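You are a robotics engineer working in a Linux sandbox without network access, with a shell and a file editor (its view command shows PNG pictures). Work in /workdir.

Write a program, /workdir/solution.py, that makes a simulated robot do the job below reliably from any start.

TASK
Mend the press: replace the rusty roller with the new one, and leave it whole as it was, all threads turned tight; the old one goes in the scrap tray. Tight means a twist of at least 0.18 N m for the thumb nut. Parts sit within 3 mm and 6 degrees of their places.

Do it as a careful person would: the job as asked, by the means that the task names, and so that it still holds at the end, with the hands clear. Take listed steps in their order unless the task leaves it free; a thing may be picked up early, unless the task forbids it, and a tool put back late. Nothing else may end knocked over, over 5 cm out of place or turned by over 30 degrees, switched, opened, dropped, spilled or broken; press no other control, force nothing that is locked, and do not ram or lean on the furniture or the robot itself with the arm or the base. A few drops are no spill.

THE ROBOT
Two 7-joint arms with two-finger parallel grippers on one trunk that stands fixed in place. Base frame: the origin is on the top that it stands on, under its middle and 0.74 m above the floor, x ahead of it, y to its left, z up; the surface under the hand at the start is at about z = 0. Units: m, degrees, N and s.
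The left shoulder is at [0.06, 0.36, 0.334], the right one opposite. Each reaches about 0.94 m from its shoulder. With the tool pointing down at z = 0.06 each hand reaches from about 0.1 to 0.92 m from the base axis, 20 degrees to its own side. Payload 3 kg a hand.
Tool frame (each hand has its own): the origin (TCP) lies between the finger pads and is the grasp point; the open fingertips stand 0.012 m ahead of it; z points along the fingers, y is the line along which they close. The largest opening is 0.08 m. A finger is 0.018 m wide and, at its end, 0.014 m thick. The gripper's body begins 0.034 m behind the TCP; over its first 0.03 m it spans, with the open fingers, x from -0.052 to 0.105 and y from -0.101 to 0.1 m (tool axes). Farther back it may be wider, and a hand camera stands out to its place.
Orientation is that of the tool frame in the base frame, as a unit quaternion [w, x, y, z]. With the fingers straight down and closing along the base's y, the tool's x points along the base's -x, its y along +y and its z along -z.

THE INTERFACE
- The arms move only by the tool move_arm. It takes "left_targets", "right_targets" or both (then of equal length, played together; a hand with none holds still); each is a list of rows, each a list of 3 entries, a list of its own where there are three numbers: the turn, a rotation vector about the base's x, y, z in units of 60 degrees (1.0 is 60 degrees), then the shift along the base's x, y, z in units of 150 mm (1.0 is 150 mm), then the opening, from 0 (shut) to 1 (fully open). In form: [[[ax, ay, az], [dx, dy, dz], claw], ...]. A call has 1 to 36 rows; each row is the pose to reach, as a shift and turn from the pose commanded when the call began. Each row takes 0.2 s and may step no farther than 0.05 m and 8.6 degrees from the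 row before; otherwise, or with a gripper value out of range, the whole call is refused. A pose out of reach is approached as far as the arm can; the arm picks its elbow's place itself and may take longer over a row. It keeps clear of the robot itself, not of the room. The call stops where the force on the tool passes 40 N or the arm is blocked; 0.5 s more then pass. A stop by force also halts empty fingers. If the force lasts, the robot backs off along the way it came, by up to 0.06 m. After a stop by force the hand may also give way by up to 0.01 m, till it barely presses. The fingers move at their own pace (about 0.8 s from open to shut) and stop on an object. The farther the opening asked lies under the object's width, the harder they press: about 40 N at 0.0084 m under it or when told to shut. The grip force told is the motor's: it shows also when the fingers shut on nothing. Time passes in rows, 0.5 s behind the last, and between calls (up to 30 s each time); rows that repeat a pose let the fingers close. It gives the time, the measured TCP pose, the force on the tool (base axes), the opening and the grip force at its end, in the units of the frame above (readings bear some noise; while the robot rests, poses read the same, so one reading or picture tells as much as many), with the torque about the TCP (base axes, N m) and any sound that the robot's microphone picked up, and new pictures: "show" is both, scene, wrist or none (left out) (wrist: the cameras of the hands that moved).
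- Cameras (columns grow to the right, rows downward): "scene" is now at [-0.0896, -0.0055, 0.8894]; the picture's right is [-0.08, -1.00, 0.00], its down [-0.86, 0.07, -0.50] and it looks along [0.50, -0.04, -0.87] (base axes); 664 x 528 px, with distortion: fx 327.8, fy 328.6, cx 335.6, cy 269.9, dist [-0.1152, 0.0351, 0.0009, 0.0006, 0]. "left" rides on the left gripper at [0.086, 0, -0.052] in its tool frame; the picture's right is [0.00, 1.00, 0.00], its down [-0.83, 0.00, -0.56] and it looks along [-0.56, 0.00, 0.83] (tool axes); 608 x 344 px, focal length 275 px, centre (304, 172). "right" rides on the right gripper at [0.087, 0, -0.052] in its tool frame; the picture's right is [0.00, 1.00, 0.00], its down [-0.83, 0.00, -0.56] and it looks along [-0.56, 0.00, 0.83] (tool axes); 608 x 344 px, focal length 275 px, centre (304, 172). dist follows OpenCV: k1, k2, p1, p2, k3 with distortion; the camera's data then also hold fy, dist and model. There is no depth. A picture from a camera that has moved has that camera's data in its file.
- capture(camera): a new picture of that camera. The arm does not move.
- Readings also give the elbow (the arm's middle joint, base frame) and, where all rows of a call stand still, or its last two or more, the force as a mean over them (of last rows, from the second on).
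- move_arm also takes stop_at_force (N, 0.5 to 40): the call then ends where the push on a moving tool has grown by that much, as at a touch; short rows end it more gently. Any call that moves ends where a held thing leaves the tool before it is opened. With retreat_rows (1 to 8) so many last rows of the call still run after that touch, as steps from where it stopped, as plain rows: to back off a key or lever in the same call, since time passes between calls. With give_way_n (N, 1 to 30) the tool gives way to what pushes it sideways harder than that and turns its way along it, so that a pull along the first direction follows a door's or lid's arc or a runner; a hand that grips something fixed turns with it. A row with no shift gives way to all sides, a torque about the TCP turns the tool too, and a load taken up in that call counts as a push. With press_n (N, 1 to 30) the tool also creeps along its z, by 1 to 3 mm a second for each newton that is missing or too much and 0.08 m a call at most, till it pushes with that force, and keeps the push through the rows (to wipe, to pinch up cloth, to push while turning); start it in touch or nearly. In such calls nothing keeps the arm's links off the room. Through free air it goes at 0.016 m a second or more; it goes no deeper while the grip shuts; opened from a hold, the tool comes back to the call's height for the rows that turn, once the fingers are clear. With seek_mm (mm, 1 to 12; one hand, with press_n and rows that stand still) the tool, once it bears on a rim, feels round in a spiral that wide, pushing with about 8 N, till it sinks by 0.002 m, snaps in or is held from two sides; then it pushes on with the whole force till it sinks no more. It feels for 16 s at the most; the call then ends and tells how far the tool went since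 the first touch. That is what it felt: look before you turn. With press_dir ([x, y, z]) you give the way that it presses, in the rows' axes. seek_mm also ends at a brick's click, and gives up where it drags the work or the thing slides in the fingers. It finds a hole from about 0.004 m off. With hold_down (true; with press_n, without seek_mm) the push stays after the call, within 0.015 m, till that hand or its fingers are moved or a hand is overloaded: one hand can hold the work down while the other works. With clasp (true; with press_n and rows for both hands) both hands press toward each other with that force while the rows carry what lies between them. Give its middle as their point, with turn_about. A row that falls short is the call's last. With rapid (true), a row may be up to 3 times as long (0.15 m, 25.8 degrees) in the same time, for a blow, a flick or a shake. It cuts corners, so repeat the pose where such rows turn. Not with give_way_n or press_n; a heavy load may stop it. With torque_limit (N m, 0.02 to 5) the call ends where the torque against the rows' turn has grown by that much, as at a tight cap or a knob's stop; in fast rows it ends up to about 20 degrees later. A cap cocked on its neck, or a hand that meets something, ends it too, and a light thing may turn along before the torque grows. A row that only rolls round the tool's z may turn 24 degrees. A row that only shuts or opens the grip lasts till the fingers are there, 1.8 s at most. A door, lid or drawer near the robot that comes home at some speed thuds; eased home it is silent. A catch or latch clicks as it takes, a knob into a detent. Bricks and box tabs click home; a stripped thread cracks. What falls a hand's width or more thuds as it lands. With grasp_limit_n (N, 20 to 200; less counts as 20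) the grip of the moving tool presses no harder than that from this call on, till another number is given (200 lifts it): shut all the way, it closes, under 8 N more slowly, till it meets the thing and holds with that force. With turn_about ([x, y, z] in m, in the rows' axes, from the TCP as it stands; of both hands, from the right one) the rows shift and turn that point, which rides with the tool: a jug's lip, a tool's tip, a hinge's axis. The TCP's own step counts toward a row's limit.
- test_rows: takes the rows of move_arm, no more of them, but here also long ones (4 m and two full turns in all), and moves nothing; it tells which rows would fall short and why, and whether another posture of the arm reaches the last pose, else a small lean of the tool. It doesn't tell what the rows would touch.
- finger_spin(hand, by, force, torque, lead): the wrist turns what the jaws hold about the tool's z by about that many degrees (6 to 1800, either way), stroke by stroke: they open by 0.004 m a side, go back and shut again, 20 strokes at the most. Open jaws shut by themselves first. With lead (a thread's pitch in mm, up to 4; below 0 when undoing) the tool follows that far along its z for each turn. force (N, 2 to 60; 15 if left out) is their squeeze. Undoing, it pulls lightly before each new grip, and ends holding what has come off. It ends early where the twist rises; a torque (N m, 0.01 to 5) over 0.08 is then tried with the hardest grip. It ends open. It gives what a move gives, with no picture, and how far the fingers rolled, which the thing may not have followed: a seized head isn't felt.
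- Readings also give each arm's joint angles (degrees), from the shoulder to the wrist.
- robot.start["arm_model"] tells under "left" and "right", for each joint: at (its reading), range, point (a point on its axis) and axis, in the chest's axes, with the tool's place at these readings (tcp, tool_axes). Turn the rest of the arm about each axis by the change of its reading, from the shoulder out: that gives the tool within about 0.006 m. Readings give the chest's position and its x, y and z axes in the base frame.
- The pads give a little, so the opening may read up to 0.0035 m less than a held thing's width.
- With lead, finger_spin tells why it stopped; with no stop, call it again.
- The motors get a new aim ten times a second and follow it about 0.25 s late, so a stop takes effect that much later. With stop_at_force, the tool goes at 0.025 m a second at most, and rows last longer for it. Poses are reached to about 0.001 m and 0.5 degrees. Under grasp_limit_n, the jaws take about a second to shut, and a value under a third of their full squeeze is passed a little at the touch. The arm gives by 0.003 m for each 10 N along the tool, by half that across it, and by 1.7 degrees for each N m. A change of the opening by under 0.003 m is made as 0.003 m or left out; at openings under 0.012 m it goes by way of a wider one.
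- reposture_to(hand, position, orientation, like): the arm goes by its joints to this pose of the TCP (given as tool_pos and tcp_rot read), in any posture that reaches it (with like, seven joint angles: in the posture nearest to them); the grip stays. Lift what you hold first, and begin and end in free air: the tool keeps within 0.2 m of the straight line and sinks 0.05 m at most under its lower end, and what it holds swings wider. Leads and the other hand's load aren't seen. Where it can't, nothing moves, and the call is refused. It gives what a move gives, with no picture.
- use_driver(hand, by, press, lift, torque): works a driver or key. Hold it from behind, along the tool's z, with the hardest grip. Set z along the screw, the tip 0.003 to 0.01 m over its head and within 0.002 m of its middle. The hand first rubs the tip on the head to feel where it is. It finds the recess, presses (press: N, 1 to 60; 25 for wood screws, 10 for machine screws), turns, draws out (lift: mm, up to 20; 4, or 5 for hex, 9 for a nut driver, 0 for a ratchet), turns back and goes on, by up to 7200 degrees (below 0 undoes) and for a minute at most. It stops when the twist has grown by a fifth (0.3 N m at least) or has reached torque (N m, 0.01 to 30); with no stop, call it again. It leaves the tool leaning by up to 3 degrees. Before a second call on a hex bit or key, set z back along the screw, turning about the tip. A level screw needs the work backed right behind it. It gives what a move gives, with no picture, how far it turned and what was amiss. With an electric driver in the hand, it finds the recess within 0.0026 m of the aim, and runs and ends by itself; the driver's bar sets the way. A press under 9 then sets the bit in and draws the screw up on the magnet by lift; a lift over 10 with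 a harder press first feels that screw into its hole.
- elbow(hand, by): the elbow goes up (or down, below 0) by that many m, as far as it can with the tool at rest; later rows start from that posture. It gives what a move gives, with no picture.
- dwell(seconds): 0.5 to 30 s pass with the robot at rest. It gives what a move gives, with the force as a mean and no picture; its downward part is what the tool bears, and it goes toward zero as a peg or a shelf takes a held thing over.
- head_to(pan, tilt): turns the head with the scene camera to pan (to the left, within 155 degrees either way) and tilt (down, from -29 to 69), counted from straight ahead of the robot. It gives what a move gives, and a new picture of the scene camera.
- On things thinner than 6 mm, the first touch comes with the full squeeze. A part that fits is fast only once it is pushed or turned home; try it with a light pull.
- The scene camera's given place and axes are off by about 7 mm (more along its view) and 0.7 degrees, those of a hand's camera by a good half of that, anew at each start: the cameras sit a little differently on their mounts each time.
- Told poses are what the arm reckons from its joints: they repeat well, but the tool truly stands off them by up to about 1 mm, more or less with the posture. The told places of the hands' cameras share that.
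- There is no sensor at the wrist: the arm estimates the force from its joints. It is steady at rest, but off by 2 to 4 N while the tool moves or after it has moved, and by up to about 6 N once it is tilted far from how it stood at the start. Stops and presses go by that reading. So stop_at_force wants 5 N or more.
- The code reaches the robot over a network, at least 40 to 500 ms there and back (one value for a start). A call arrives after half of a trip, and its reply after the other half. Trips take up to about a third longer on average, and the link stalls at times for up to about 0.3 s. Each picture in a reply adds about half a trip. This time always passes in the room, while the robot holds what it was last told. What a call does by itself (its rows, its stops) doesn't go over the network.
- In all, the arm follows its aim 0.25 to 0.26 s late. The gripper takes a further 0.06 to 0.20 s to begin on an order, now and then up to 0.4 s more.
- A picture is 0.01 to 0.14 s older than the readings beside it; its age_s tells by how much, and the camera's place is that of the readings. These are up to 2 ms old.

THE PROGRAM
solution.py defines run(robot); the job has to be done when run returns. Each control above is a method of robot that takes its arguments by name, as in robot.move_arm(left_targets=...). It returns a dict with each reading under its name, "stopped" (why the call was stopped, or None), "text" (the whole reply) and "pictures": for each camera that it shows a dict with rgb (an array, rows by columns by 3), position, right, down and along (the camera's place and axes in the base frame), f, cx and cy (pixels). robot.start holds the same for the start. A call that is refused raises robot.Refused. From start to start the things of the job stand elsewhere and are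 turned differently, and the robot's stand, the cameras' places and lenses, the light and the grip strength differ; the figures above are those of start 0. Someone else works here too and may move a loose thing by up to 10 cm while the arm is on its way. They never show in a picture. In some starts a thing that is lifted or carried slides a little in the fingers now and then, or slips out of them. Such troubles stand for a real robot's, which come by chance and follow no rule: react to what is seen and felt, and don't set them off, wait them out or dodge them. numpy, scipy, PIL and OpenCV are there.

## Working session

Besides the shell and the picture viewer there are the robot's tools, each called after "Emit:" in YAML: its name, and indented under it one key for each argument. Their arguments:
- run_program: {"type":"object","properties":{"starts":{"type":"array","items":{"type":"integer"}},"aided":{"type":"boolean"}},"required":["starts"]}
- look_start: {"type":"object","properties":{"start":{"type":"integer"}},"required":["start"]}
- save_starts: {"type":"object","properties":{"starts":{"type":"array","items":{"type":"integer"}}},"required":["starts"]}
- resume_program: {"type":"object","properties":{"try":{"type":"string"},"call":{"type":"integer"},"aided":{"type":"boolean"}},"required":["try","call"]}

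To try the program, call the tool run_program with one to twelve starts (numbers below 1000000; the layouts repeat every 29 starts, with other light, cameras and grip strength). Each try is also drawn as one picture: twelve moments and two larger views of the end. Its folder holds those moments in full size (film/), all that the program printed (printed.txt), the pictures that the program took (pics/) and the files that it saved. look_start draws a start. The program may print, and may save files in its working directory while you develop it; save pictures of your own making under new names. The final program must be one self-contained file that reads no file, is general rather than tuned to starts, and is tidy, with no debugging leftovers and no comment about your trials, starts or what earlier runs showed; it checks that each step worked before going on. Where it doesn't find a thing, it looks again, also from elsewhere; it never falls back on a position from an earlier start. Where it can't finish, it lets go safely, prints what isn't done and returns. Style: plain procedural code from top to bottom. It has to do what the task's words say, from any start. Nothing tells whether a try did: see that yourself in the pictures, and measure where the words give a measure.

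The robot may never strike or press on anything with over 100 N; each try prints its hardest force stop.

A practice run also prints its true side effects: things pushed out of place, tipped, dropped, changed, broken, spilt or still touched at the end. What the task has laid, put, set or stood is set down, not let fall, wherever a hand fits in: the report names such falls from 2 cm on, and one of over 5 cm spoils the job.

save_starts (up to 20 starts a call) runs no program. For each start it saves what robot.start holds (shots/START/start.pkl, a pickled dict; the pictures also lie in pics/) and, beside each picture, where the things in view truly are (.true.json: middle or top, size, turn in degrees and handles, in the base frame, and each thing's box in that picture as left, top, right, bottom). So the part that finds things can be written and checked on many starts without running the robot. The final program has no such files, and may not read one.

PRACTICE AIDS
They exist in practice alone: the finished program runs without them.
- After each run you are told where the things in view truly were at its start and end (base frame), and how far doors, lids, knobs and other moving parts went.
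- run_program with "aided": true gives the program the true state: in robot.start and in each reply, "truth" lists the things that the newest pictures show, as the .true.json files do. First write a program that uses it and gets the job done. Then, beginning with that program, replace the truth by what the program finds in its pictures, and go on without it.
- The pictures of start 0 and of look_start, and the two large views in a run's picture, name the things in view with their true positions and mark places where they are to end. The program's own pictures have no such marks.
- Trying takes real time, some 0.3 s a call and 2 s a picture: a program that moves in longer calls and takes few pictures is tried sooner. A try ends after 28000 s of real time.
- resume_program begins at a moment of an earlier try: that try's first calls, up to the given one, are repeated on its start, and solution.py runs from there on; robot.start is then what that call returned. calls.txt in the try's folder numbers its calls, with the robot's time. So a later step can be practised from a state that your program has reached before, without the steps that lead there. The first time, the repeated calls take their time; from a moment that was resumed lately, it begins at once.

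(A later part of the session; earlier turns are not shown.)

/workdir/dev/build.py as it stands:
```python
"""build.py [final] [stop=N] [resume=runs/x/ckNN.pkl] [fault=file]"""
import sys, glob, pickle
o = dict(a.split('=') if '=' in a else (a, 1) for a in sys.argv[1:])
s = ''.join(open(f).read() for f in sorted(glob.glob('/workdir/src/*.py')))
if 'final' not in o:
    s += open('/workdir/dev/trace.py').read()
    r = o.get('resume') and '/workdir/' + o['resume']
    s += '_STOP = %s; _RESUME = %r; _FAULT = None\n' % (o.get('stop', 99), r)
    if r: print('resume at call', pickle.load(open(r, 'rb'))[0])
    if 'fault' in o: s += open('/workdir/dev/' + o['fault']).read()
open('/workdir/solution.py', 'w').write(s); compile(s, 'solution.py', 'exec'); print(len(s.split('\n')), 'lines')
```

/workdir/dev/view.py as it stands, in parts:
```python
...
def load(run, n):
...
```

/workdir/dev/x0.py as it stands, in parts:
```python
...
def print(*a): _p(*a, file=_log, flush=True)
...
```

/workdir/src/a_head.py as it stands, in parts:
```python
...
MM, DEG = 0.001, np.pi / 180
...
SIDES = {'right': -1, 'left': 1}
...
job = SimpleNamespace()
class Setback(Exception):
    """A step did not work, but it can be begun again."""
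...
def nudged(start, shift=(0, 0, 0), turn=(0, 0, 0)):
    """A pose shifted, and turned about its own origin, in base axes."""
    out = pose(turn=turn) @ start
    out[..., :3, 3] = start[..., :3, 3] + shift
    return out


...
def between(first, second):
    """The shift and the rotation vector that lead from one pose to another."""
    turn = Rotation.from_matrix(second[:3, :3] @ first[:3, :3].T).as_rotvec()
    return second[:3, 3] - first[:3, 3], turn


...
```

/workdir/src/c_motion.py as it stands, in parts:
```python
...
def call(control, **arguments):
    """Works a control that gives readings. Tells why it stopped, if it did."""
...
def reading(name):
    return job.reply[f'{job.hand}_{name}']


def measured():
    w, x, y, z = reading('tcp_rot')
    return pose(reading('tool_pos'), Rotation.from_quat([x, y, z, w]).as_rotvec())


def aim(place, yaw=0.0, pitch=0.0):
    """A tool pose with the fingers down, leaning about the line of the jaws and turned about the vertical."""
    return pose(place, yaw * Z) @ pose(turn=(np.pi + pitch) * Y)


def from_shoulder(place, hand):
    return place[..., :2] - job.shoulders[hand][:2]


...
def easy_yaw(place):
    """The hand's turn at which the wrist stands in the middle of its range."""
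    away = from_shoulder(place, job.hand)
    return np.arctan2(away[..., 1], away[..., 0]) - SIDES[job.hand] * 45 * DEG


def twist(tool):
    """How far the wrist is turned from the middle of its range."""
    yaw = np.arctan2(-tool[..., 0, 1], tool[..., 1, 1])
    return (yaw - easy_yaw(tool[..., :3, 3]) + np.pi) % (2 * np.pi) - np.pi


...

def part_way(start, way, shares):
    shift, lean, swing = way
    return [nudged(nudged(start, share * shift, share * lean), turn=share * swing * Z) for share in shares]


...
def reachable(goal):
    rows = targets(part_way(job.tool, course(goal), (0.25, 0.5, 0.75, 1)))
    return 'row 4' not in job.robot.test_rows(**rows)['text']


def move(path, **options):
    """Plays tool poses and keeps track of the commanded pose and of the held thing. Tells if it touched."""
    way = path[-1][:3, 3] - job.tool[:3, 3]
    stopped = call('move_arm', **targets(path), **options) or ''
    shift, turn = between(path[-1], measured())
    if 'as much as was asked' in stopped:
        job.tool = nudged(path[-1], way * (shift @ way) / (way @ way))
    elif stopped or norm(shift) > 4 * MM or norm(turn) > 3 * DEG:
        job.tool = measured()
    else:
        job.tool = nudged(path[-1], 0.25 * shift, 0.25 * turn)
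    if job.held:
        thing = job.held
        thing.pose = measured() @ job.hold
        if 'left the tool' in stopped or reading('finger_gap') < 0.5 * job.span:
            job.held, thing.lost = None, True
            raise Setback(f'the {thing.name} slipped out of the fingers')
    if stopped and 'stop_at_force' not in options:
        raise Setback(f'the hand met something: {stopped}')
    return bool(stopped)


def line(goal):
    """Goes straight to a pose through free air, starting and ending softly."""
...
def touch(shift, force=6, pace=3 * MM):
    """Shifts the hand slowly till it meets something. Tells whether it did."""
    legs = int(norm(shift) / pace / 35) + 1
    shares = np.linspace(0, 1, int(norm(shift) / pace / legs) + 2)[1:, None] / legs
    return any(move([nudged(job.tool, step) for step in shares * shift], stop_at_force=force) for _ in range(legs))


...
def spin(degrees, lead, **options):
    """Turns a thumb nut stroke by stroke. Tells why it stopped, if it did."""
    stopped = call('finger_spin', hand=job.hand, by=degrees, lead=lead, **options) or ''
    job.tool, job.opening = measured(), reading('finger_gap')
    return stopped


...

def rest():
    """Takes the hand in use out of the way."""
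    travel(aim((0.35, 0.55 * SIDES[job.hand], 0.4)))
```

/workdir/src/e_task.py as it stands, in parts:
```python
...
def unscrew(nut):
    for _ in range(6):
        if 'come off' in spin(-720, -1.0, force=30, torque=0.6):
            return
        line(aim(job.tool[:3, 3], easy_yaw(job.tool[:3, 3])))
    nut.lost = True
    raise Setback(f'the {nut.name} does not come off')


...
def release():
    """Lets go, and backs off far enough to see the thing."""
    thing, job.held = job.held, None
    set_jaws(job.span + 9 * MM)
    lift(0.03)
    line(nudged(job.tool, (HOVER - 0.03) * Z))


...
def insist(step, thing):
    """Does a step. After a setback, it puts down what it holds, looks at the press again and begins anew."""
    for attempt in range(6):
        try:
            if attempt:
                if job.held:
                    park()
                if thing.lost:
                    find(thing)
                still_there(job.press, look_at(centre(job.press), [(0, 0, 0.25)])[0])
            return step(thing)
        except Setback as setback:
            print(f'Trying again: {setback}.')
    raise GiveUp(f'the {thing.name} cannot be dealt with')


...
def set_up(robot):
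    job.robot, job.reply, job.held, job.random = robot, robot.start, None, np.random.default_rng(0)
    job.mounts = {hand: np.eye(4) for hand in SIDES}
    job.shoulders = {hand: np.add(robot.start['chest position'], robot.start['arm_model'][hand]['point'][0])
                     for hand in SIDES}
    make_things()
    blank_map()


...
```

Emit:
run_program:
  starts: [0,1,4]
  aided: true

```text
start 0: the program ran to its end; ended at 386 s after 117 calls; force stops 0; side effects: none; picture: runs/016_start0/film.png
truly, at the start (base frame, m): new roller middle [0.305, -0.24, 0.025], turned -90.0 degrees; top cover middle [0.355, 0.0, 0.156], turned -90.0 degrees; press scrap top [0.44, 0.23, 0.013], turned -90.0 degrees; leaflet middle [0.618, 0.27, 0.133], turned -90.0 degrees; scrap tray middle [0.44, 0.23, 0.023], turned -90.0 degrees
truly, at the end (base frame, m): new roller middle [0.305, -0.24, 0.025], turned -90.0 degrees; top plate middle [0.355, 0.0, 0.145], turned -90.0 degrees; top cover middle [0.278, 0.181, 0.034], turned -90.0 degrees; thumb nut middle [0.375, 0.06, 0.149], turned -89.0 degrees; thumb nut middle [0.391, -0.156, 0.017], turned -92.0 degrees; rusty roller middle [0.354, 0.0, 0.102], turned -90.0 degrees; press scrap top [0.44, 0.23, 0.013], turned -90.0 degrees; press crank middle [0.355, -0.012, 0.062], turned to -0.0 degrees (shut 0.0, open 360.0); die press frame middle [0.355, 0.0, 0.081], turned -90.0 degrees; project board middle [0.355, 0.0, 0.008], turned -90.0 degrees
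truly, parts that move: press crank turns from 0 (shut) to 360 (open) degrees: -0 at the start, -0 to -0 on the way, -0 at the end
Trying again: move_arm was refused: row 1 steps farther than a row can; nothing moved.
Trying again: move_arm was refused: row 1 steps farther than a row can; nothing moved.
Trying again: move_arm was refused: row 1 steps farther than a row can; nothing moved.
Trying again: move_arm was refused: row 1 steps farther than a row can; nothing moved.
Trying again: move_arm was refused: row 1 steps farther than a row can; nothing moved.
Trying again: move_arm was refused: row 1 steps farther than a row can; nothing moved.
Stopping: the left thumb nut cannot be dealt with. Not done: take off the left thumb nut; take off the top plate; take off the right bearing block; take off the left bearing block; put the rusty roller in the scrap tray; put on the new roller; put on the left bearing block; put on the right bearing block; put on the top plate; put on the left thumb nut; put on the right thumb nut; put on the cover.

start 1: the program ran to its end; ended at 319 s after 107 calls; force stops 0; side effects: press nut1 on the floor; picture: runs/016_start1/film.png
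truly, at the start (base frame, m): new roller middle [0.255, -0.29, 0.025], turned -90.0 degrees; top cover middle [0.305, -0.05, 0.156], turned -90.0 degrees; press scrap top [0.39, 0.18, 0.013], turned -90.0 degrees; leaflet middle [0.568, 0.22, 0.133], turned -90.0 degrees; scrap tray middle [0.39, 0.18, 0.023], turned -90.0 degrees; press crank middle [0.305, -0.062, 0.062], turned to -0.0 degrees (shut 0.0, open 360.0); die press frame middle [0.305, -0.05, 0.081], turned -90.0 degrees; project board middle [0.305, -0.05, 0.008], turned -90.0 degrees
truly, at the end (base frame, m): new roller middle [0.255, -0.29, 0.025], turned -90.0 degrees; top plate middle [0.305, -0.05, 0.145], turned -90.0 degrees; top cover middle [0.231, 0.134, 0.034], turned -90.0 degrees; thumb nut middle [0.325, 0.01, 0.147], turned -90.0 degrees; press scrap top [0.39, 0.18, 0.013], turned -90.0 degrees; press crank middle [0.305, -0.062, 0.062], turned to 0.0 degrees (shut 0.0, open 360.0); die press frame middle [0.305, -0.05, 0.081], turned -90.0 degrees; project board middle [0.305, -0.05, 0.008], turned -90.0 degrees; door lever middle [0.722, 0.761, 0.281], turned to -0.0 degrees (shut 0.0, open 40.0)
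truly, parts that move: press crank turns from 0 (shut) to 360 (open) degrees: -0 at the start, -0 to -0 on the way, 0 at the end; door lever turns from 0 (shut) to 40 (open) degrees: -0 at the start, -0 to -0 on the way, -0 at the end
Trying again: move_arm was refused: row 1 steps farther than a row can; nothing moved.
Trying again: something lies under the right thumb nut.
Trying again: something lies under the right thumb nut.
Trying again: move_arm was refused: row 1 steps farther than a row can; nothing moved.
Trying again: move_arm was refused: row 1 steps farther than a row can; nothing moved.
Trying again: move_arm was refused: row 1 steps farther than a row can; nothing moved.
Stopping: the right thumb nut cannot be dealt with. Not done: take off the right thumb nut; take off the left thumb nut; take off the top plate; take off the right bearing block; take off the left bearing block; put the rusty roller in the scrap tray; put on the new roller; put on the left bearing block; put on the right bearing block; put on the top plate; put on the left thumb nut; put on the right thumb nut; put on the cover.

start 4: the program ran to its end; ended at 486 s after 117 calls; force stops 0; side effects: none; picture: runs/016_start4/film.png
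truly, at the start (base frame, m): new roller middle [0.255, -0.24, 0.025], turned -90.0 degrees; top cover middle [0.305, 0.0, 0.156], turned -90.0 degrees; press scrap top [0.39, 0.23, 0.013], turned -90.0 degrees; leaflet middle [0.568, 0.27, 0.133], turned -90.0 degrees; scrap tray middle [0.39, 0.23, 0.023], turned -90.0 degrees; press crank middle [0.305, -0.012, 0.062], turned to -0.0 degrees (shut 0.0, open 360.0); die press frame middle [0.305, 0.0, 0.081], turned -90.0 degrees
truly, at the end (base frame, m): new roller middle [0.255, -0.24, 0.025], turned -90.0 degrees; top plate middle [0.304, 0.0, 0.145], turned -90.0 degrees; top cover middle [0.225, 0.181, 0.034], turned -90.0 degrees; thumb nut middle [0.324, 0.06, 0.151], turned -91.0 degrees; thumb nut middle [0.346, -0.149, 0.017], turned -87.0 degrees; press scrap top [0.39, 0.23, 0.013], turned -90.0 degrees; press crank middle [0.304, -0.012, 0.062], turned to -0.0 degrees (shut 0.0, open 360.0); die press frame middle [0.304, 0.0, 0.081], turned -90.0 degrees; project board middle [0.305, 0.0, 0.008], turned -90.0 degrees; scrap tray middle [0.39, 0.23, 0.023], turned -90.0 degrees
truly, parts that move: press crank turns from 0 (shut) to 360 (open) degrees: -0 at the start, -0 to -0 on the way, -0 at the end
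Trying again: move_arm was refused: row 1 steps farther than a row can; nothing moved.
Trying again: move_arm was refused: row 1 steps farther than a row can; nothing moved.
Trying again: the fingers met something on their way to the left thumb nut.
Trying again: move_arm was refused: row 1 steps farther than a row can; nothing moved.
Trying again: move_arm was refused: row 1 steps farther than a row can; nothing moved.
Trying again: move_arm was refused: row 1 steps farther than a row can; nothing moved.
Stopping: the left thumb nut cannot be dealt with. Not done: take off the left thumb nut; take off the top plate; take off the right bearing block; take off the left bearing block; put the rusty roller in the scrap tray; put on the new roller; put on the left bearing block; put on the right bearing block; put on the top plate; put on the left thumb nut; put on the right thumb nut; put on the cover.
```

```bash
cd /workdir; cut -c1-230 runs/016_start1/log.txt | sed -n '3,70p'; echo; cut -c1-230 runs/016_start0/log.txt | sed -n '15,42p'
```

```text
   34.5 #21     -> True right [305.8 -50.8 10.1|-0.3 0.0 0.0] err(0.8 -0.8 1.1) yaw-90 tilt0 mount [4.3 2.6 1.9|0.4 -0.5 0.3] ['0.76', '0.82', '0.95', '0.78']
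   49.1 #28     search scrap tray 2 0.92 [391.0 179.1 10.1|179.7 0.0 0.0] err(1.0 -0.9 1.1) yaw-90 tilt0
   49.1 #28     search new roller 2 0.73 [259.6 -290.5 26.0|179.5 0.0 0.0] err(4.6 -0.5 1.0) yaw-90 tilt11
   49.1 #28   tray [391.0 179.1 10.1|-0.3 0.0 0.0] err(1.0 -0.9 1.1) yaw-90 tilt0 new [259.6 -290.5 26.0|-0.5 0.0 0.0] err(4.6 -0.5 1.0) yaw-90 tilt11
   49.1 #28   ===== 0 take_off cover real 51
   57.0 #32   there press True [305.6 -50.4 10.1|-0.1 0.0 0.0] err(0.6 -0.4 1.1) yaw-90 tilt0 0.85 0.30 0.04 0.54
   62.7 #35   jaws 0.0135 [305.5 -50.6 178.1|-90.3 -0.2 -180.0] [0.5, 0.0, 0.5] [11.7, -13.1, 42.3, 156.1, 15.5, 34.8, -49.3]
   64.7 #37   hold [0.5 -0.3 45.5|-90.0 0.0 180.0] err(0.7 -1.0 1.8) yaw-90 tilt0 0.81
   64.7 #38   parking [232.0 132.0 10.1|-0.1 0.0 0.0]
   71.0 #42   hold [1.0 -0.5 45.4|-89.8 0.3 179.8] err(0.2 -1.4 1.6) yaw-90 tilt0 0.72
   76.6 #45   jaws 0.0225 [231.5 133.2 55.9|-89.8 0.1 179.6] [0.4, -1.0, 0.1] [30.7, 32.2, 36.2, 129.6, -39.2, 29.3, 7.7]
   79.7 #48   there cover True [231.6 133.4 10.1|0.1 0.0 0.0] err(0.6 -0.6 1.1) yaw-90 tilt0 0.81 0.82 0.67 0.82
   79.7 #48   ===== 1 take_off right thumb nut real 84
   85.6 #53   there press True [305.6 -51.0 10.1|-0.3 0.0 0.0] err(0.6 -1.0 1.1) yaw-90 tilt0 0.73 0.73 0.07 0.00
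   90.1 #56   spin -720 None [0.2851, -0.11, 0.158] [31.7, -17.0, 18.9, 166.7, 11.6, 30.6, -50.4] ['fingers rolled: -720.0']
  155.2 #58   spin -720 None [0.2849, -0.1099, 0.1593] [37.1, -16.9, 12.8, 167.0, 6.5, 30.2, -49.9] ['fingers rolled: -720.0']
  220.4 #60   spin -720 it has come off its thread and is still held [0.2844, -0.1093, 0.1666] [93.2, -26.5, -53.1, 165.1, -35.9, 37.3, -200.1] ['fingers rolled: -720.0']
  272.6 #61   jaws 0.026 [284.4 -109.3 166.5|93.2 -0.0 -179.8] [1.0, 0.3, -1.6] [93.2, -26.5, -53.1, 165.1, -35.9, 37.3, -200.1]
  274.2 #63   hold [-2.1 0.7 16.0|-90.2 -0.1 178.7] err(1.1 -1.8 0.7) yaw-90 tilt0 0.84
  274.2 #64   test: right hand would fall short: row 1, 2, 3, 4 (row 1: joint 2, 7 at its end (1 is at the shoulder); short by 0.012 m and 10.0 degrees; another posture of the arm reaches the last pose)
  274.2 #64   parking [344.0 -204.0 10.1|-0.3 0.0 0.0]
  275.9 #66   !! move_arm None ['right hand out of reach, approached as far as the arm can: row 9 (row 9: joint 2, 7 at its end (1 is at the shoulder); short by 0.008 m and 10.0 degrees)'] [120.0, -98.7, -77.7, 159.2, -81.7, 103.1
  278.7 #68   test: right hand would fall short: row 1, 2, 3, 4 (row 1: joint 2, 7 at its end (1 is at the shoulder); short by 0.047 m and 35.0 degrees; another posture of the arm reaches the last pose)
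  278.7 #68   parking [344.0 -204.0 10.1|-0.3 0.0 0.0]
  278.7 #69   !! move_arm None ['right hand out of reach, approached as far as the arm can: row 3 (row 3: joint 2, 7 at its end (1 is at the shoulder); short by 0.005 m and 4.0 degrees)'] [120.1, -98.6, -77.7, 159.2, -81.6, 102.9,
  280.4 #70   !! move_arm None ['right hand out of reach, approached as far as the arm can: row 3 (row 3: joint 2, 7 at its end (1 is at the shoulder); short by 0.006 m and 4.0 degrees)'] [120.8, -98.2, -77.6, 159.1, -81.3, 103.1,
  281.7 #71   hold [-2.4 0.5 16.4|-90.0 -0.3 179.0] err(1.3 -1.3 0.0) yaw-54 tilt1 0.88
  281.7 #72   !! move_arm None ['right hand out of reach, approached as far as the arm can: row 2 (row 2: joint 2, 7 at its end (1 is at the shoulder); short by 0.003 m and 2.0 degrees)'] [121.2, -98.8, -77.6, 159.3, -82.0, 103.8,
  285.7 #74   hold [-2.6 0.1 16.4|-90.2 -0.4 179.0] err(1.6 -1.2 -0.4) yaw-54 tilt2 0.79
  287.2 #76   hold [-2.3 0.0 16.3|-90.1 -0.4 178.9] err(0.8 -1.8 -0.2) yaw-54 tilt2 0.78
  289.2 #78   test: right hand would fall short: row 1, 2, 3, 4 (row 1: joint 2, 7 at its end (1 is at the shoulder); short by 0.055 m and 35.0 degrees; another posture of the arm reaches the last pose)
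  289.2 #78   parking [416.0 -204.0 10.1|-0.3 0.0 0.0]
  290.5 #80   !! move_arm None ['right hand out of reach, approached as far as the arm can: row 3 (row 3: joint 2, 7 at its end (1 is at the shoulder); short by 0.006 m and 4.0 degrees)'] [122.0, -98.0, -77.4, 158.9, -81.5, 103.7,
  291.7 #81   !! move_arm None ['right hand out of reach, approached as far as the arm can: row 2 (row 2: joint 2, 7 at its end (1 is at the shoulder); short by 0.004 m and 2.0 degrees)'] [122.2, -98.8, -77.4, 158.9, -81.8, 104.4,
  292.8 #82   hold [-2.5 0.2 16.5|-90.1 -0.4 178.8] err(1.2 -1.5 0.3) yaw-53 tilt2 0.84
  292.8 #83   !! move_arm None ['right hand out of reach, approached as far as the arm can: row 2 (row 2: joint 2, 7 at its end (1 is at the shoulder); short by 0.004 m and 2.0 degrees)'] [122.4, -98.7, -77.6, 158.9, -82.0, 104.3,
  296.9 #85   hold [-2.4 0.2 16.4|-90.2 -0.2 178.9] err(1.3 -1.2 -0.1) yaw-53 tilt2 0.84
  298.3 #87   hold [-2.5 0.1 16.5|-90.4 -0.1 179.1] err(1.2 -1.1 -0.2) yaw-53 tilt2 0.86
  300.2 #89   test: right hand would fall short: row 1, 2, 3, 4 (row 1: joint 2, 7 at its end (1 is at the shoulder); short by 0.077 m and 57.0 degrees; another posture of the arm reaches the last pose)
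  300.2 #89   parking [312.0 148.0 10.1|89.7 0.0 0.0]
  301.6 #91   !! move_arm None ['right hand out of reach, approached as far as the arm can: row 3 (row 3: joint 2, 7 at its end (1 is at the shoulder); short by 0.003 m and 4.0 degrees)'] [124.2, -98.2, -77.4, 158.4, -81.8, 104.5,
  302.8 #93   test: right hand would fall short: row 1, 2, 3, 4 (row 1: joint 2, 7 at its end (1 is at the shoulder); short by 0.076 m and 57.0 degrees; another posture of the arm reaches the last pose)
  302.8 #93   parking [312.0 148.0 10.1|89.7 0.0 0.0]
  302.8 #94   !! move_arm None ['right hand out of reach, approached as far as the arm can: row 3 (row 3: joint 2, 7 at its end (1 is at the shoulder); short by 0.004 m and 5.0 degrees)'] [125.1, -98.5, -77.2, 158.2, -81.9, 105.0,
  304.5 #96   test: right hand would fall short: row 1, 2, 3, 4 (row 1: joint 2, 7 at its end (1 is at the shoulder); short by 0.076 m and 57.0 degrees; another posture of the arm reaches the last pose)
  304.5 #96   parking [312.0 148.0 10.1|89.7 0.0 0.0]
  304.5 #97   !! move_arm None ['right hand out of reach, approached as far as the arm can: row 3 (row 3: joint 2, 7 at its end (1 is at the shoulder); short by 0.004 m and 5.0 degrees)'] [126.4, -98.7, -77.1, 157.6, -81.8, 105.7,
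  306.1 #99   test: right hand would fall short: row 1, 2, 3, 4 (row 1: joint 2, 7 at its end (1 is at the shoulder); short by 0.076 m and 57.0 degrees; another posture of the arm reaches the last pose)
  306.1 #99   parking [312.0 148.0 10.1|89.7 0.0 0.0]
  306.1 #100  !! move_arm None ['right hand out of reach, approached as far as the arm can: row 3 (row 3: joint 2, 7 at its end (1 is at the shoulder); short by 0.004 m and 5.0 degrees)'] [126.9, -98.3, -77.1, 157.8, -82.2, 105.5,
  312.1 #103  jaws 0.035 [281.1 -105.9 168.5|133.0 3.0 -179.4] [-0.2, -0.8, 0.4] [126.1, -98.2, -81.4, 158.6, -86.0, 103.7, -208.7]
  312.1 #104  SOUND ['heard: thud, thud']
  317.2 #107  !! move_arm None ['right hand out of reach, approached as far as the arm can: row 4 (row 4: joint 2, 7 at its end (1 is at the shoulder); short by 0.02 m and 2.0 degrees)'] [141.6, -98.7, -41.6, 140.3, -54.8, 128.8, 
  318.7 #107  END real 452 looks 18

   78.0 #48   ===== 1 take_off right thumb nut real 86
   83.7 #53   there press True [355.4 -1.2 9.7|0.1 0.0 0.0] err(0.4 -1.2 0.7) yaw-90 tilt0 0.74 0.74 0.14 0.01
   88.0 #56   spin -720 None [0.3353, -0.0601, 0.1577] [19.7, -5.3, 28.6, 154.3, 4.9, 31.0, -46.1] ['fingers rolled: -720.0']
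  153.4 #58   spin -720 None [0.3353, -0.0602, 0.1595] [26.3, -5.6, 21.7, 155.0, 5.0, 30.0, -49.3] ['fingers rolled: -720.0']
  219.6 #60   spin -720 it has come off its thread and is still held [0.3354, -0.0601, 0.1672] [28.2, -6.8, 20.0, 154.6, 4.5, 31.8, -48.6] ['fingers rolled: -720.0']
  282.5 #61   jaws 0.026 [335.4 -60.1 167.1|-87.2 0.0 180.0] [0.2, -0.9, -2.0] [28.2, -6.8, 20.0, 154.6, 4.4, 31.8, -48.6]
  284.1 #63   hold [-0.3 -0.1 17.1|-90.0 0.1 178.7] err(0.3 0.3 -0.4) yaw-90 tilt0 0.88
  284.1 #64   parking [392.0 -156.0 9.7|0.1 0.0 0.0]
  289.5 #68   hold [0.6 -0.2 16.1|-89.9 -0.1 178.9] err(0.3 -0.6 0.7) yaw-92 tilt1 0.91
  295.1 #71   jaws 0.035 [391.6 -155.9 25.7|-89.5 1.2 179.9] [0.9, -0.5, -0.8] [24.8, 19.0, 4.9, 155.5, -5.5, 5.1, -55.6]
  298.1 #74   there right thumb nut True [391.9 -156.8 9.7|3.0 0.0 0.0] err(0.9 -0.8 0.7) yaw-92 tilt0 0.96 0.98 0.98 0.97
  298.1 #74   ===== 2 take_off left thumb nut real 432
  303.9 #79   there press True [355.9 -1.1 9.7|-0.1 0.0 0.0] err(0.9 -1.1 0.7) yaw-90 tilt0 0.81 0.81 0.43 0.08
  308.1 #82   spin -720 None [0.3752, 0.06, 0.1571] [-8.9, 25.1, 61.6, 130.6, -34.8, 42.1, -208.1] ['fingers rolled: -720.0']
  359.9 #83   !! move_arm None ['right hand out of reach, approached as far as the arm can: row 7 (row 7: joint 2, 7 at its end (1 is at the shoulder); short by 0.002 m and 8.0 degrees)'] [-24.0, 98.8, 97.2, 126.0, -93.7, 101.0, -
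  362.5 #85   test: right hand would fall short: row 1, 2, 3, 4 (row 1: joint 2, 7 at its end (1 is at the shoulder); short by 0.04 m and 36.0 degrees; another posture of the arm reaches the last pose)
  364.2 #87   !! move_arm None ['right hand out of reach, approached as far as the arm can: row 3 (row 3: joint 2, 7 at its end (1 is at the shoulder); short by 0.003 m and 3.0 degrees)'] [-20.2, 98.7, 108.2, 123.4, -87.8, 110.2, 
  365.4 #88   there press True [356.3 -0.8 9.7|-0.1 0.0 0.0] err(1.3 -0.8 0.7) yaw-90 tilt0 0.80 0.80 0.80 0.13
  365.4 #89   test: right hand would fall short: row 1, 2, 3, 4 (row 1: joint 2, 7 at its end (1 is at the shoulder); short by 0.021 m and 39.0 degrees; another posture of the arm reaches the last pose)
  365.4 #90   !! move_arm None ['right hand out of reach, approached as far as the arm can: row 2 (row 2: joint 2, 7 at its end (1 is at the shoulder); short by 0.002 m and 3.0 degrees)'] [-20.2, 98.5, 108.2, 123.8, -87.9, 110.1, 
  367.6 #92   test: right hand would fall short: row 1, 2, 3, 4 (row 1: joint 2, 7 at its end (1 is at the shoulder); short by 0.034 m and 35.0 degrees; another posture of the arm reaches the last pose)
  367.6 #93   !! move_arm None ['right hand out of reach, approached as far as the arm can: row 3 (row 3: joint 2, 7 at its end (1 is at the shoulder); short by 0.004 m and 4.0 degrees)'] [-20.3, 98.4, 108.2, 124.1, -87.7, 110.1, 
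  369.1 #94   there press True [356.4 -0.9 9.7|-0.0 0.0 0.0] err(1.4 -0.9 0.7) yaw-90 tilt0 0.81 0.81 0.21 0.13
  369.1 #95   test: right hand would fall short: row 1, 2, 3, 4 (row 1: joint 2, 7 at its end (1 is at the shoulder); short by 0.021 m and 39.0 degrees; another posture of the arm reaches the last pose)
  369.1 #96   !! move_arm None ['right hand out of reach, approached as far as the arm can: row 2 (row 2: joint 2, 7 at its end (1 is at the shoulder); short by 0.002 m and 3.0 degrees)'] [-20.3, 98.4, 108.2, 124.3, -87.6, 110.1, 
  371.2 #98   test: right hand would fall short: row 1, 2, 3, 4 (row 1: joint 2, 7 at its end (1 is at the shoulder); short by 0.033 m and 35.0 degrees; another posture of the arm reaches the last pose)
  371.2 #99   !! move_arm None ['right hand out of reach, approached as far as the arm can: row 3 (row 3: joint 2, 7 at its end (1 is at the shoulder); short by 0.004 m and 4.0 degrees)'] [-20.3, 98.1, 108.1, 124.9, -87.8, 110.0, 
  372.7 #100  there press True [356.5 -0.6 9.7|0.0 0.0 0.0] err(1.5 -0.6 0.7) yaw-90 tilt0 0.83 0.83 0.83 0.12
```

```bash
cd /workdir; python3 - <<'EOF'
c = open('src/c_motion.py').read()
old = c[c.index("def twist(tool):"):c.index("def part_way(")]
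c = c.replace(old, '''def wrap(angle):
    return (angle + np.pi) % (2 * np.pi) - np.pi


def twist(tool):
    """How far a pose turns the wrist from the middle of its range."""
    return wrap(np.arctan2(-tool[..., 0, 1], tool[..., 1, 1]) - easy_yaw(tool[..., :3, 3]))


def wound():
    """How far the wrist stands from the middle of its range."""
    return (np.mean(job.arms[job.hand]['range'][6]) - reading('joint angles')[6]) * DEG


def course(goal):
    """The shift, lean and turn about the vertical that lead to a pose within the wrist's range."""
    winding = wrap(wound() + twist(goal) - twist(job.tool)) - wound()
    swing = winding + wrap(easy_yaw(goal[:3, 3]) - easy_yaw(job.tool[:3, 3]))
    return *between(job.tool, nudged(goal, turn=-swing * Z)), swing


''')
c = c.replace("job.shoulders[hand][:2]", "job.robot.start['chest position'][:2] - job.arms[hand]['point'][0][:2]")
c = c.replace("""    return np.arctan2(away[..., 1], away[..., 0]) - SIDES[job.hand] * 45 * DEG""", """    return np.arctan2(away[..., 1], away[..., 0]) - np.mean(job.arms[job.hand]['range'][6]) * DEG""")
c = c.replace("""    return 'row 4' not in job.robot.test_rows(**rows)['text']""", """    return 'fall short' not in job.robot.test_rows(**rows)['text']""")
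c = c.replace("""    if stopped and 'stop_at_force' not in options:""", """    if 'out of reach' in job.reply['text']:
        job.tool, job.cramped = measured(), True
        raise Setback('the arm fell short')
    if stopped and 'stop_at_force' not in options:""")
c = c.replace('''    """Turns a thumb nut stroke by stroke. Tells why it stopped, if it did."""
''', '''    """Turns a thumb nut in strokes that keep the wrist off its stops. Tells why it stopped, if it did."""
    line(nudged(job.tool, turn=(-wound() - np.sign(degrees) * 15 * DEG) * Z))
''')
c = c.replace('''def rest():''', '''def unwind():
    """Brings a cramped arm back to the posture that it had at the start, high over the table."""
    line(nudged(job.tool, max(0, 0.28 - job.tool[2, 3]) * Z, -np.clip(wound(), -0.3, 0.3) * Z))
    x, y, z, w = Rotation.from_matrix(aim(0 * Z)[:3, :3]).as_quat()
    call('reposture_to', hand=job.hand, position=[0.45, 0.25 * SIDES[job.hand], 0.4], orientation=[w, x, y, z],
         like=job.arms[job.hand]['at'])
    job.tool, job.cramped = measured(), False


def rest():''')
open('src/c_motion.py', 'w').write(c)
e = open('src/e_task.py').read()
e = e.replace("""    job.shoulders = {hand: np.add(robot.start['chest position'], robot.start['arm_model'][hand]['point'][0])
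                     for hand in SIDES}
""", """    job.arms, job.cramped = robot.start['arm_model'], False
""")
e = e.replace("""            return
        line(aim(job.tool[:3, 3], easy_yaw(job.tool[:3, 3])))
""", """            return
""")
e = e.replace("""        if job.held:
            touch(-job.tool[2, 3] * Z)
            release()
""", """        if job.held and touch(-job.tool[2, 3] * Z):
            release()
""")
e = e.replace("""            if attempt:
                if job.held:""", """            if attempt:
                if job.cramped:
                    unwind()
                if job.held:""")
open('src/e_task.py', 'w').write(e)
c = open('src/c_motion.py').read()
c = c.replace("place[..., :2] - job.robot.start['chest position'][:2] - job.arms", "place[..., :2] - job.reply['chest position'][:2] - job.arms")
open('src/c_motion.py', 'w').write(c)
EOF
python3 -c "
import pickle; d=pickle.load(open('/workdir/shots/0/start.pkl','rb')); print(d['arm_model']['left']['range'], d['arm_model']['left']['point'][0], d['chest position'])"; python3 dev/build.py; cut -c1-200 runs/016_start4/log.txt | grep -E "spin|hold|jaws" | head -20
```

```text
[[-164.0, 164.0], [-99.0, 99.0], [-164.0, 164.0], [6.0, 174.0], [-164.0, 164.0], [-33.0, 179.0], [-209.0, 119.0]] [0.06, 0.36, 0.0] [0.0, -0.0, 0.3342]
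1346 lines
   67.6 #35   jaws 0.0136 [304.3 -1.1 177.0|-89.7 -0.1 -179.9] [0.2, 0.5, 1.9] [-4.8, -7.7, 61.9, 149.2, 11.7, 35.0, -43.0]
   69.8 #37   hold [-0.1 0.2 45.8|-89.7 0.1 179.9] err(-0.9 -0.9 0.2) yaw-90 tilt0 0.86
   76.7 #42   hold [-0.1 0.1 45.2|-89.8 0.4 180.0] err(-0.7 -1.2 0.2) yaw-90 tilt0 0.87
   82.8 #45   jaws 0.0226 [224.7 179.6 55.0|-89.8 0.1 179.8] [0.6, 0.9, -0.3] [30.1, 40.0, 41.2, 120.3, -45.0, 36.4, 12.6]
   97.6 #56   spin -720 None [0.2846, -0.06, 0.1571] [27.8, -10.6, 27.4, 160.1, 8.5, 30.2, -57.4] ['fingers rolled: -720.0']
  163.6 #58   spin -720 None [0.2846, -0.06, 0.1591] [34.1, -10.7, 20.7, 160.5, 6.9, 29.7, -49.9] ['fingers rolled: -720.0']
  228.5 #60   spin -720 None [0.2842, -0.0598, 0.1607] [36.5, -10.6, 17.9, 160.0, 7.5, 31.1, -50.8] ['fingers rolled: -720.0']
  293.3 #62   spin -720 it has come off its thread and is still held [0.2839, -0.0599, 0.1659] [54.3, -11.4, -1.2, 160.6, 0.0, 30.6, -195.0] ['fingers rolled: -150.0']
  303.4 #63   jaws 0.0258 [283.9 -60.0 165.8|68.1 -0.3 -179.8] [-0.6, 0.1, -0.9] [54.3, -11.4, -1.2, 160.6, 0.0, 30.6, -195.0]
  305.1 #65   hold [-0.9 1.1 15.5|-75.4 0.4 178.6] err(0.3 -1.7 -0.7) yaw57 tilt1 0.94
  315.7 #70   hold [-1.0 0.6 16.1|-75.4 -0.6 -178.3] err(-1.5 1.0 -0.5) yaw-86 tilt1 0.84
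  322.0 #73   jaws 0.0348 [344.7 -148.2 24.4|-75.3 -1.7 -179.6] [-1.5, 0.3, 0.2] [38.2, 16.9, -3.7, 160.6, -14.0, 2.8, -56.2]
  336.4 #84   spin -720 None [0.3241, 0.0601, 0.1575] [30.6, 8.6, 26.6, 138.2, -6.0, 33.9, -42.7] ['fingers rolled: -720.0']
  401.5 #86   spin -720 None [0.3239, 0.06, 0.1592] [-5.0, 16.2, 61.4, 137.4, -23.9, 36.8, -208.3] ['fingers rolled: -720.0']
```

Emit:
run_program:
  starts: [0,1]
  aided: true

```text
start 0: the program ran to its end; ended at 778 s after 310 calls; force stops 0; side effects: none; picture: runs/017_start0/film.png
truly, at the start (base frame, m): new roller middle [0.305, -0.24, 0.025], turned -90.0 degrees; top cover middle [0.355, 0.0, 0.156], turned -90.0 degrees; press scrap top [0.44, 0.23, 0.013], turned -90.0 degrees; leaflet middle [0.618, 0.27, 0.133], turned -90.0 degrees; scrap tray middle [0.44, 0.23, 0.023], turned -90.0 degrees
truly, at the end (base frame, m): new roller middle [0.355, 0.0, 0.102], turned -90.0 degrees; bearing block middle [0.348, 0.243, 0.02], turned -92.0 degrees; bearing block middle [0.359, 0.189, 0.02], turned -90.0 degrees; top plate middle [0.447, -0.243, 0.022], turned -90.0 degrees; top cover middle [0.279, 0.181, 0.034], turned -90.0 degrees; thumb nut middle [0.44, -0.133, 0.017], turned -109.0 degrees; thumb nut middle [0.368, -0.156, 0.017], turned -105.0 degrees; rusty roller middle [0.441, 0.23, 0.029], turned -90.0 degrees; press scrap top [0.44, 0.23, 0.013], turned -90.0 degrees; scrap tray middle [0.44, 0.23, 0.023], turned -90.0 degrees; leaflet middle [0.618, 0.27, 0.133], turned -90.0 degrees; press crank middle [0.355, -0.012, 0.062], turned to -0.0 degrees (shut 0.0, open 360.0); die press frame middle [0.355, 0.0, 0.081], turned -90.0 degrees; paint middle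 [0.32, -0.605, 0.025], turned -90.0 degrees; woodblock middle [0.325, -0.5, 0.012], turned -85.0 degrees; dabber middle [0.245, -0.555, 0.034], turned 90.0 degrees
truly, parts that move: press crank turns from 0 (shut) to 360 (open) degrees: -0 at the start, -0 to -0 on the way, -0 at the end
Trying again: the hand cannot get at the new roller.
Trying again: the hand cannot get at the new roller.
Trying again: the hand cannot get at the new roller.
Trying again: the left bearing block slipped out of the fingers.
Trying again: the arm fell short.
Trying again: the arm fell short.
Trying again: the arm fell short.
Trying again: the arm fell short.
Trying again: the arm fell short.
Stopping: the left bearing block cannot be dealt with. Not done: put on the left bearing block; put on the right bearing block; put on the top plate; put on the left thumb nut; put on the right thumb nut; put on the cover.
The hand could not be taken clear: the arm fell short.

start 1: the program ran to its end; ended at 1403 s after 486 calls; force stops 0; side effects: none; picture: runs/017_start1/film.png
truly, at the start (base frame, m): new roller middle [0.255, -0.29, 0.025], turned -90.0 degrees; top cover middle [0.305, -0.05, 0.156], turned -90.0 degrees; press scrap top [0.39, 0.18, 0.013], turned -90.0 degrees; leaflet middle [0.568, 0.22, 0.133], turned -90.0 degrees; scrap tray middle [0.39, 0.18, 0.023], turned -90.0 degrees; press crank middle [0.305, -0.062, 0.062], turned to -0.0 degrees (shut 0.0, open 360.0); die press frame middle [0.305, -0.05, 0.081], turned -90.0 degrees; project board middle [0.305, -0.05, 0.008], turned -90.0 degrees
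truly, at the end (base frame, m): new roller middle [0.305, -0.05, 0.102], turned -90.0 degrees; top plate middle [0.306, -0.05, 0.144], turned -90.0 degrees; top cover middle [0.305, -0.049, 0.156], turned -90.0 degrees; thumb nut middle [0.285, -0.11, 0.147], turned -22.0 degrees; rusty roller middle [0.39, 0.181, 0.029], turned -90.0 degrees; press scrap top [0.39, 0.18, 0.013], turned -90.0 degrees; woodblock middle [0.275, -0.55, 0.012], turned -85.0 degrees; paint middle [0.27, -0.655, 0.025], turned -90.0 degrees; tray middle [0.43, -0.6, 0.013], turned -90.0 degrees; door lever middle [0.722, 0.761, 0.281], turned to -0.0 degrees (shut 0.0, open 40.0)
truly, parts that move: press crank turns from 0 (shut) to 360 (open) degrees: -0 at the start, -0 to -0 on the way, -0 at the end; door lever turns from 0 (shut) to 40 (open) degrees: -0 at the start, -0 to -0 on the way, -0 at the end
Trying again: the hand cannot get at the new roller.
Trying again: the hand cannot get at the new roller.
Trying again: the hand cannot get at the new roller.
Trying again: the arm fell short.
The press is mended.
```

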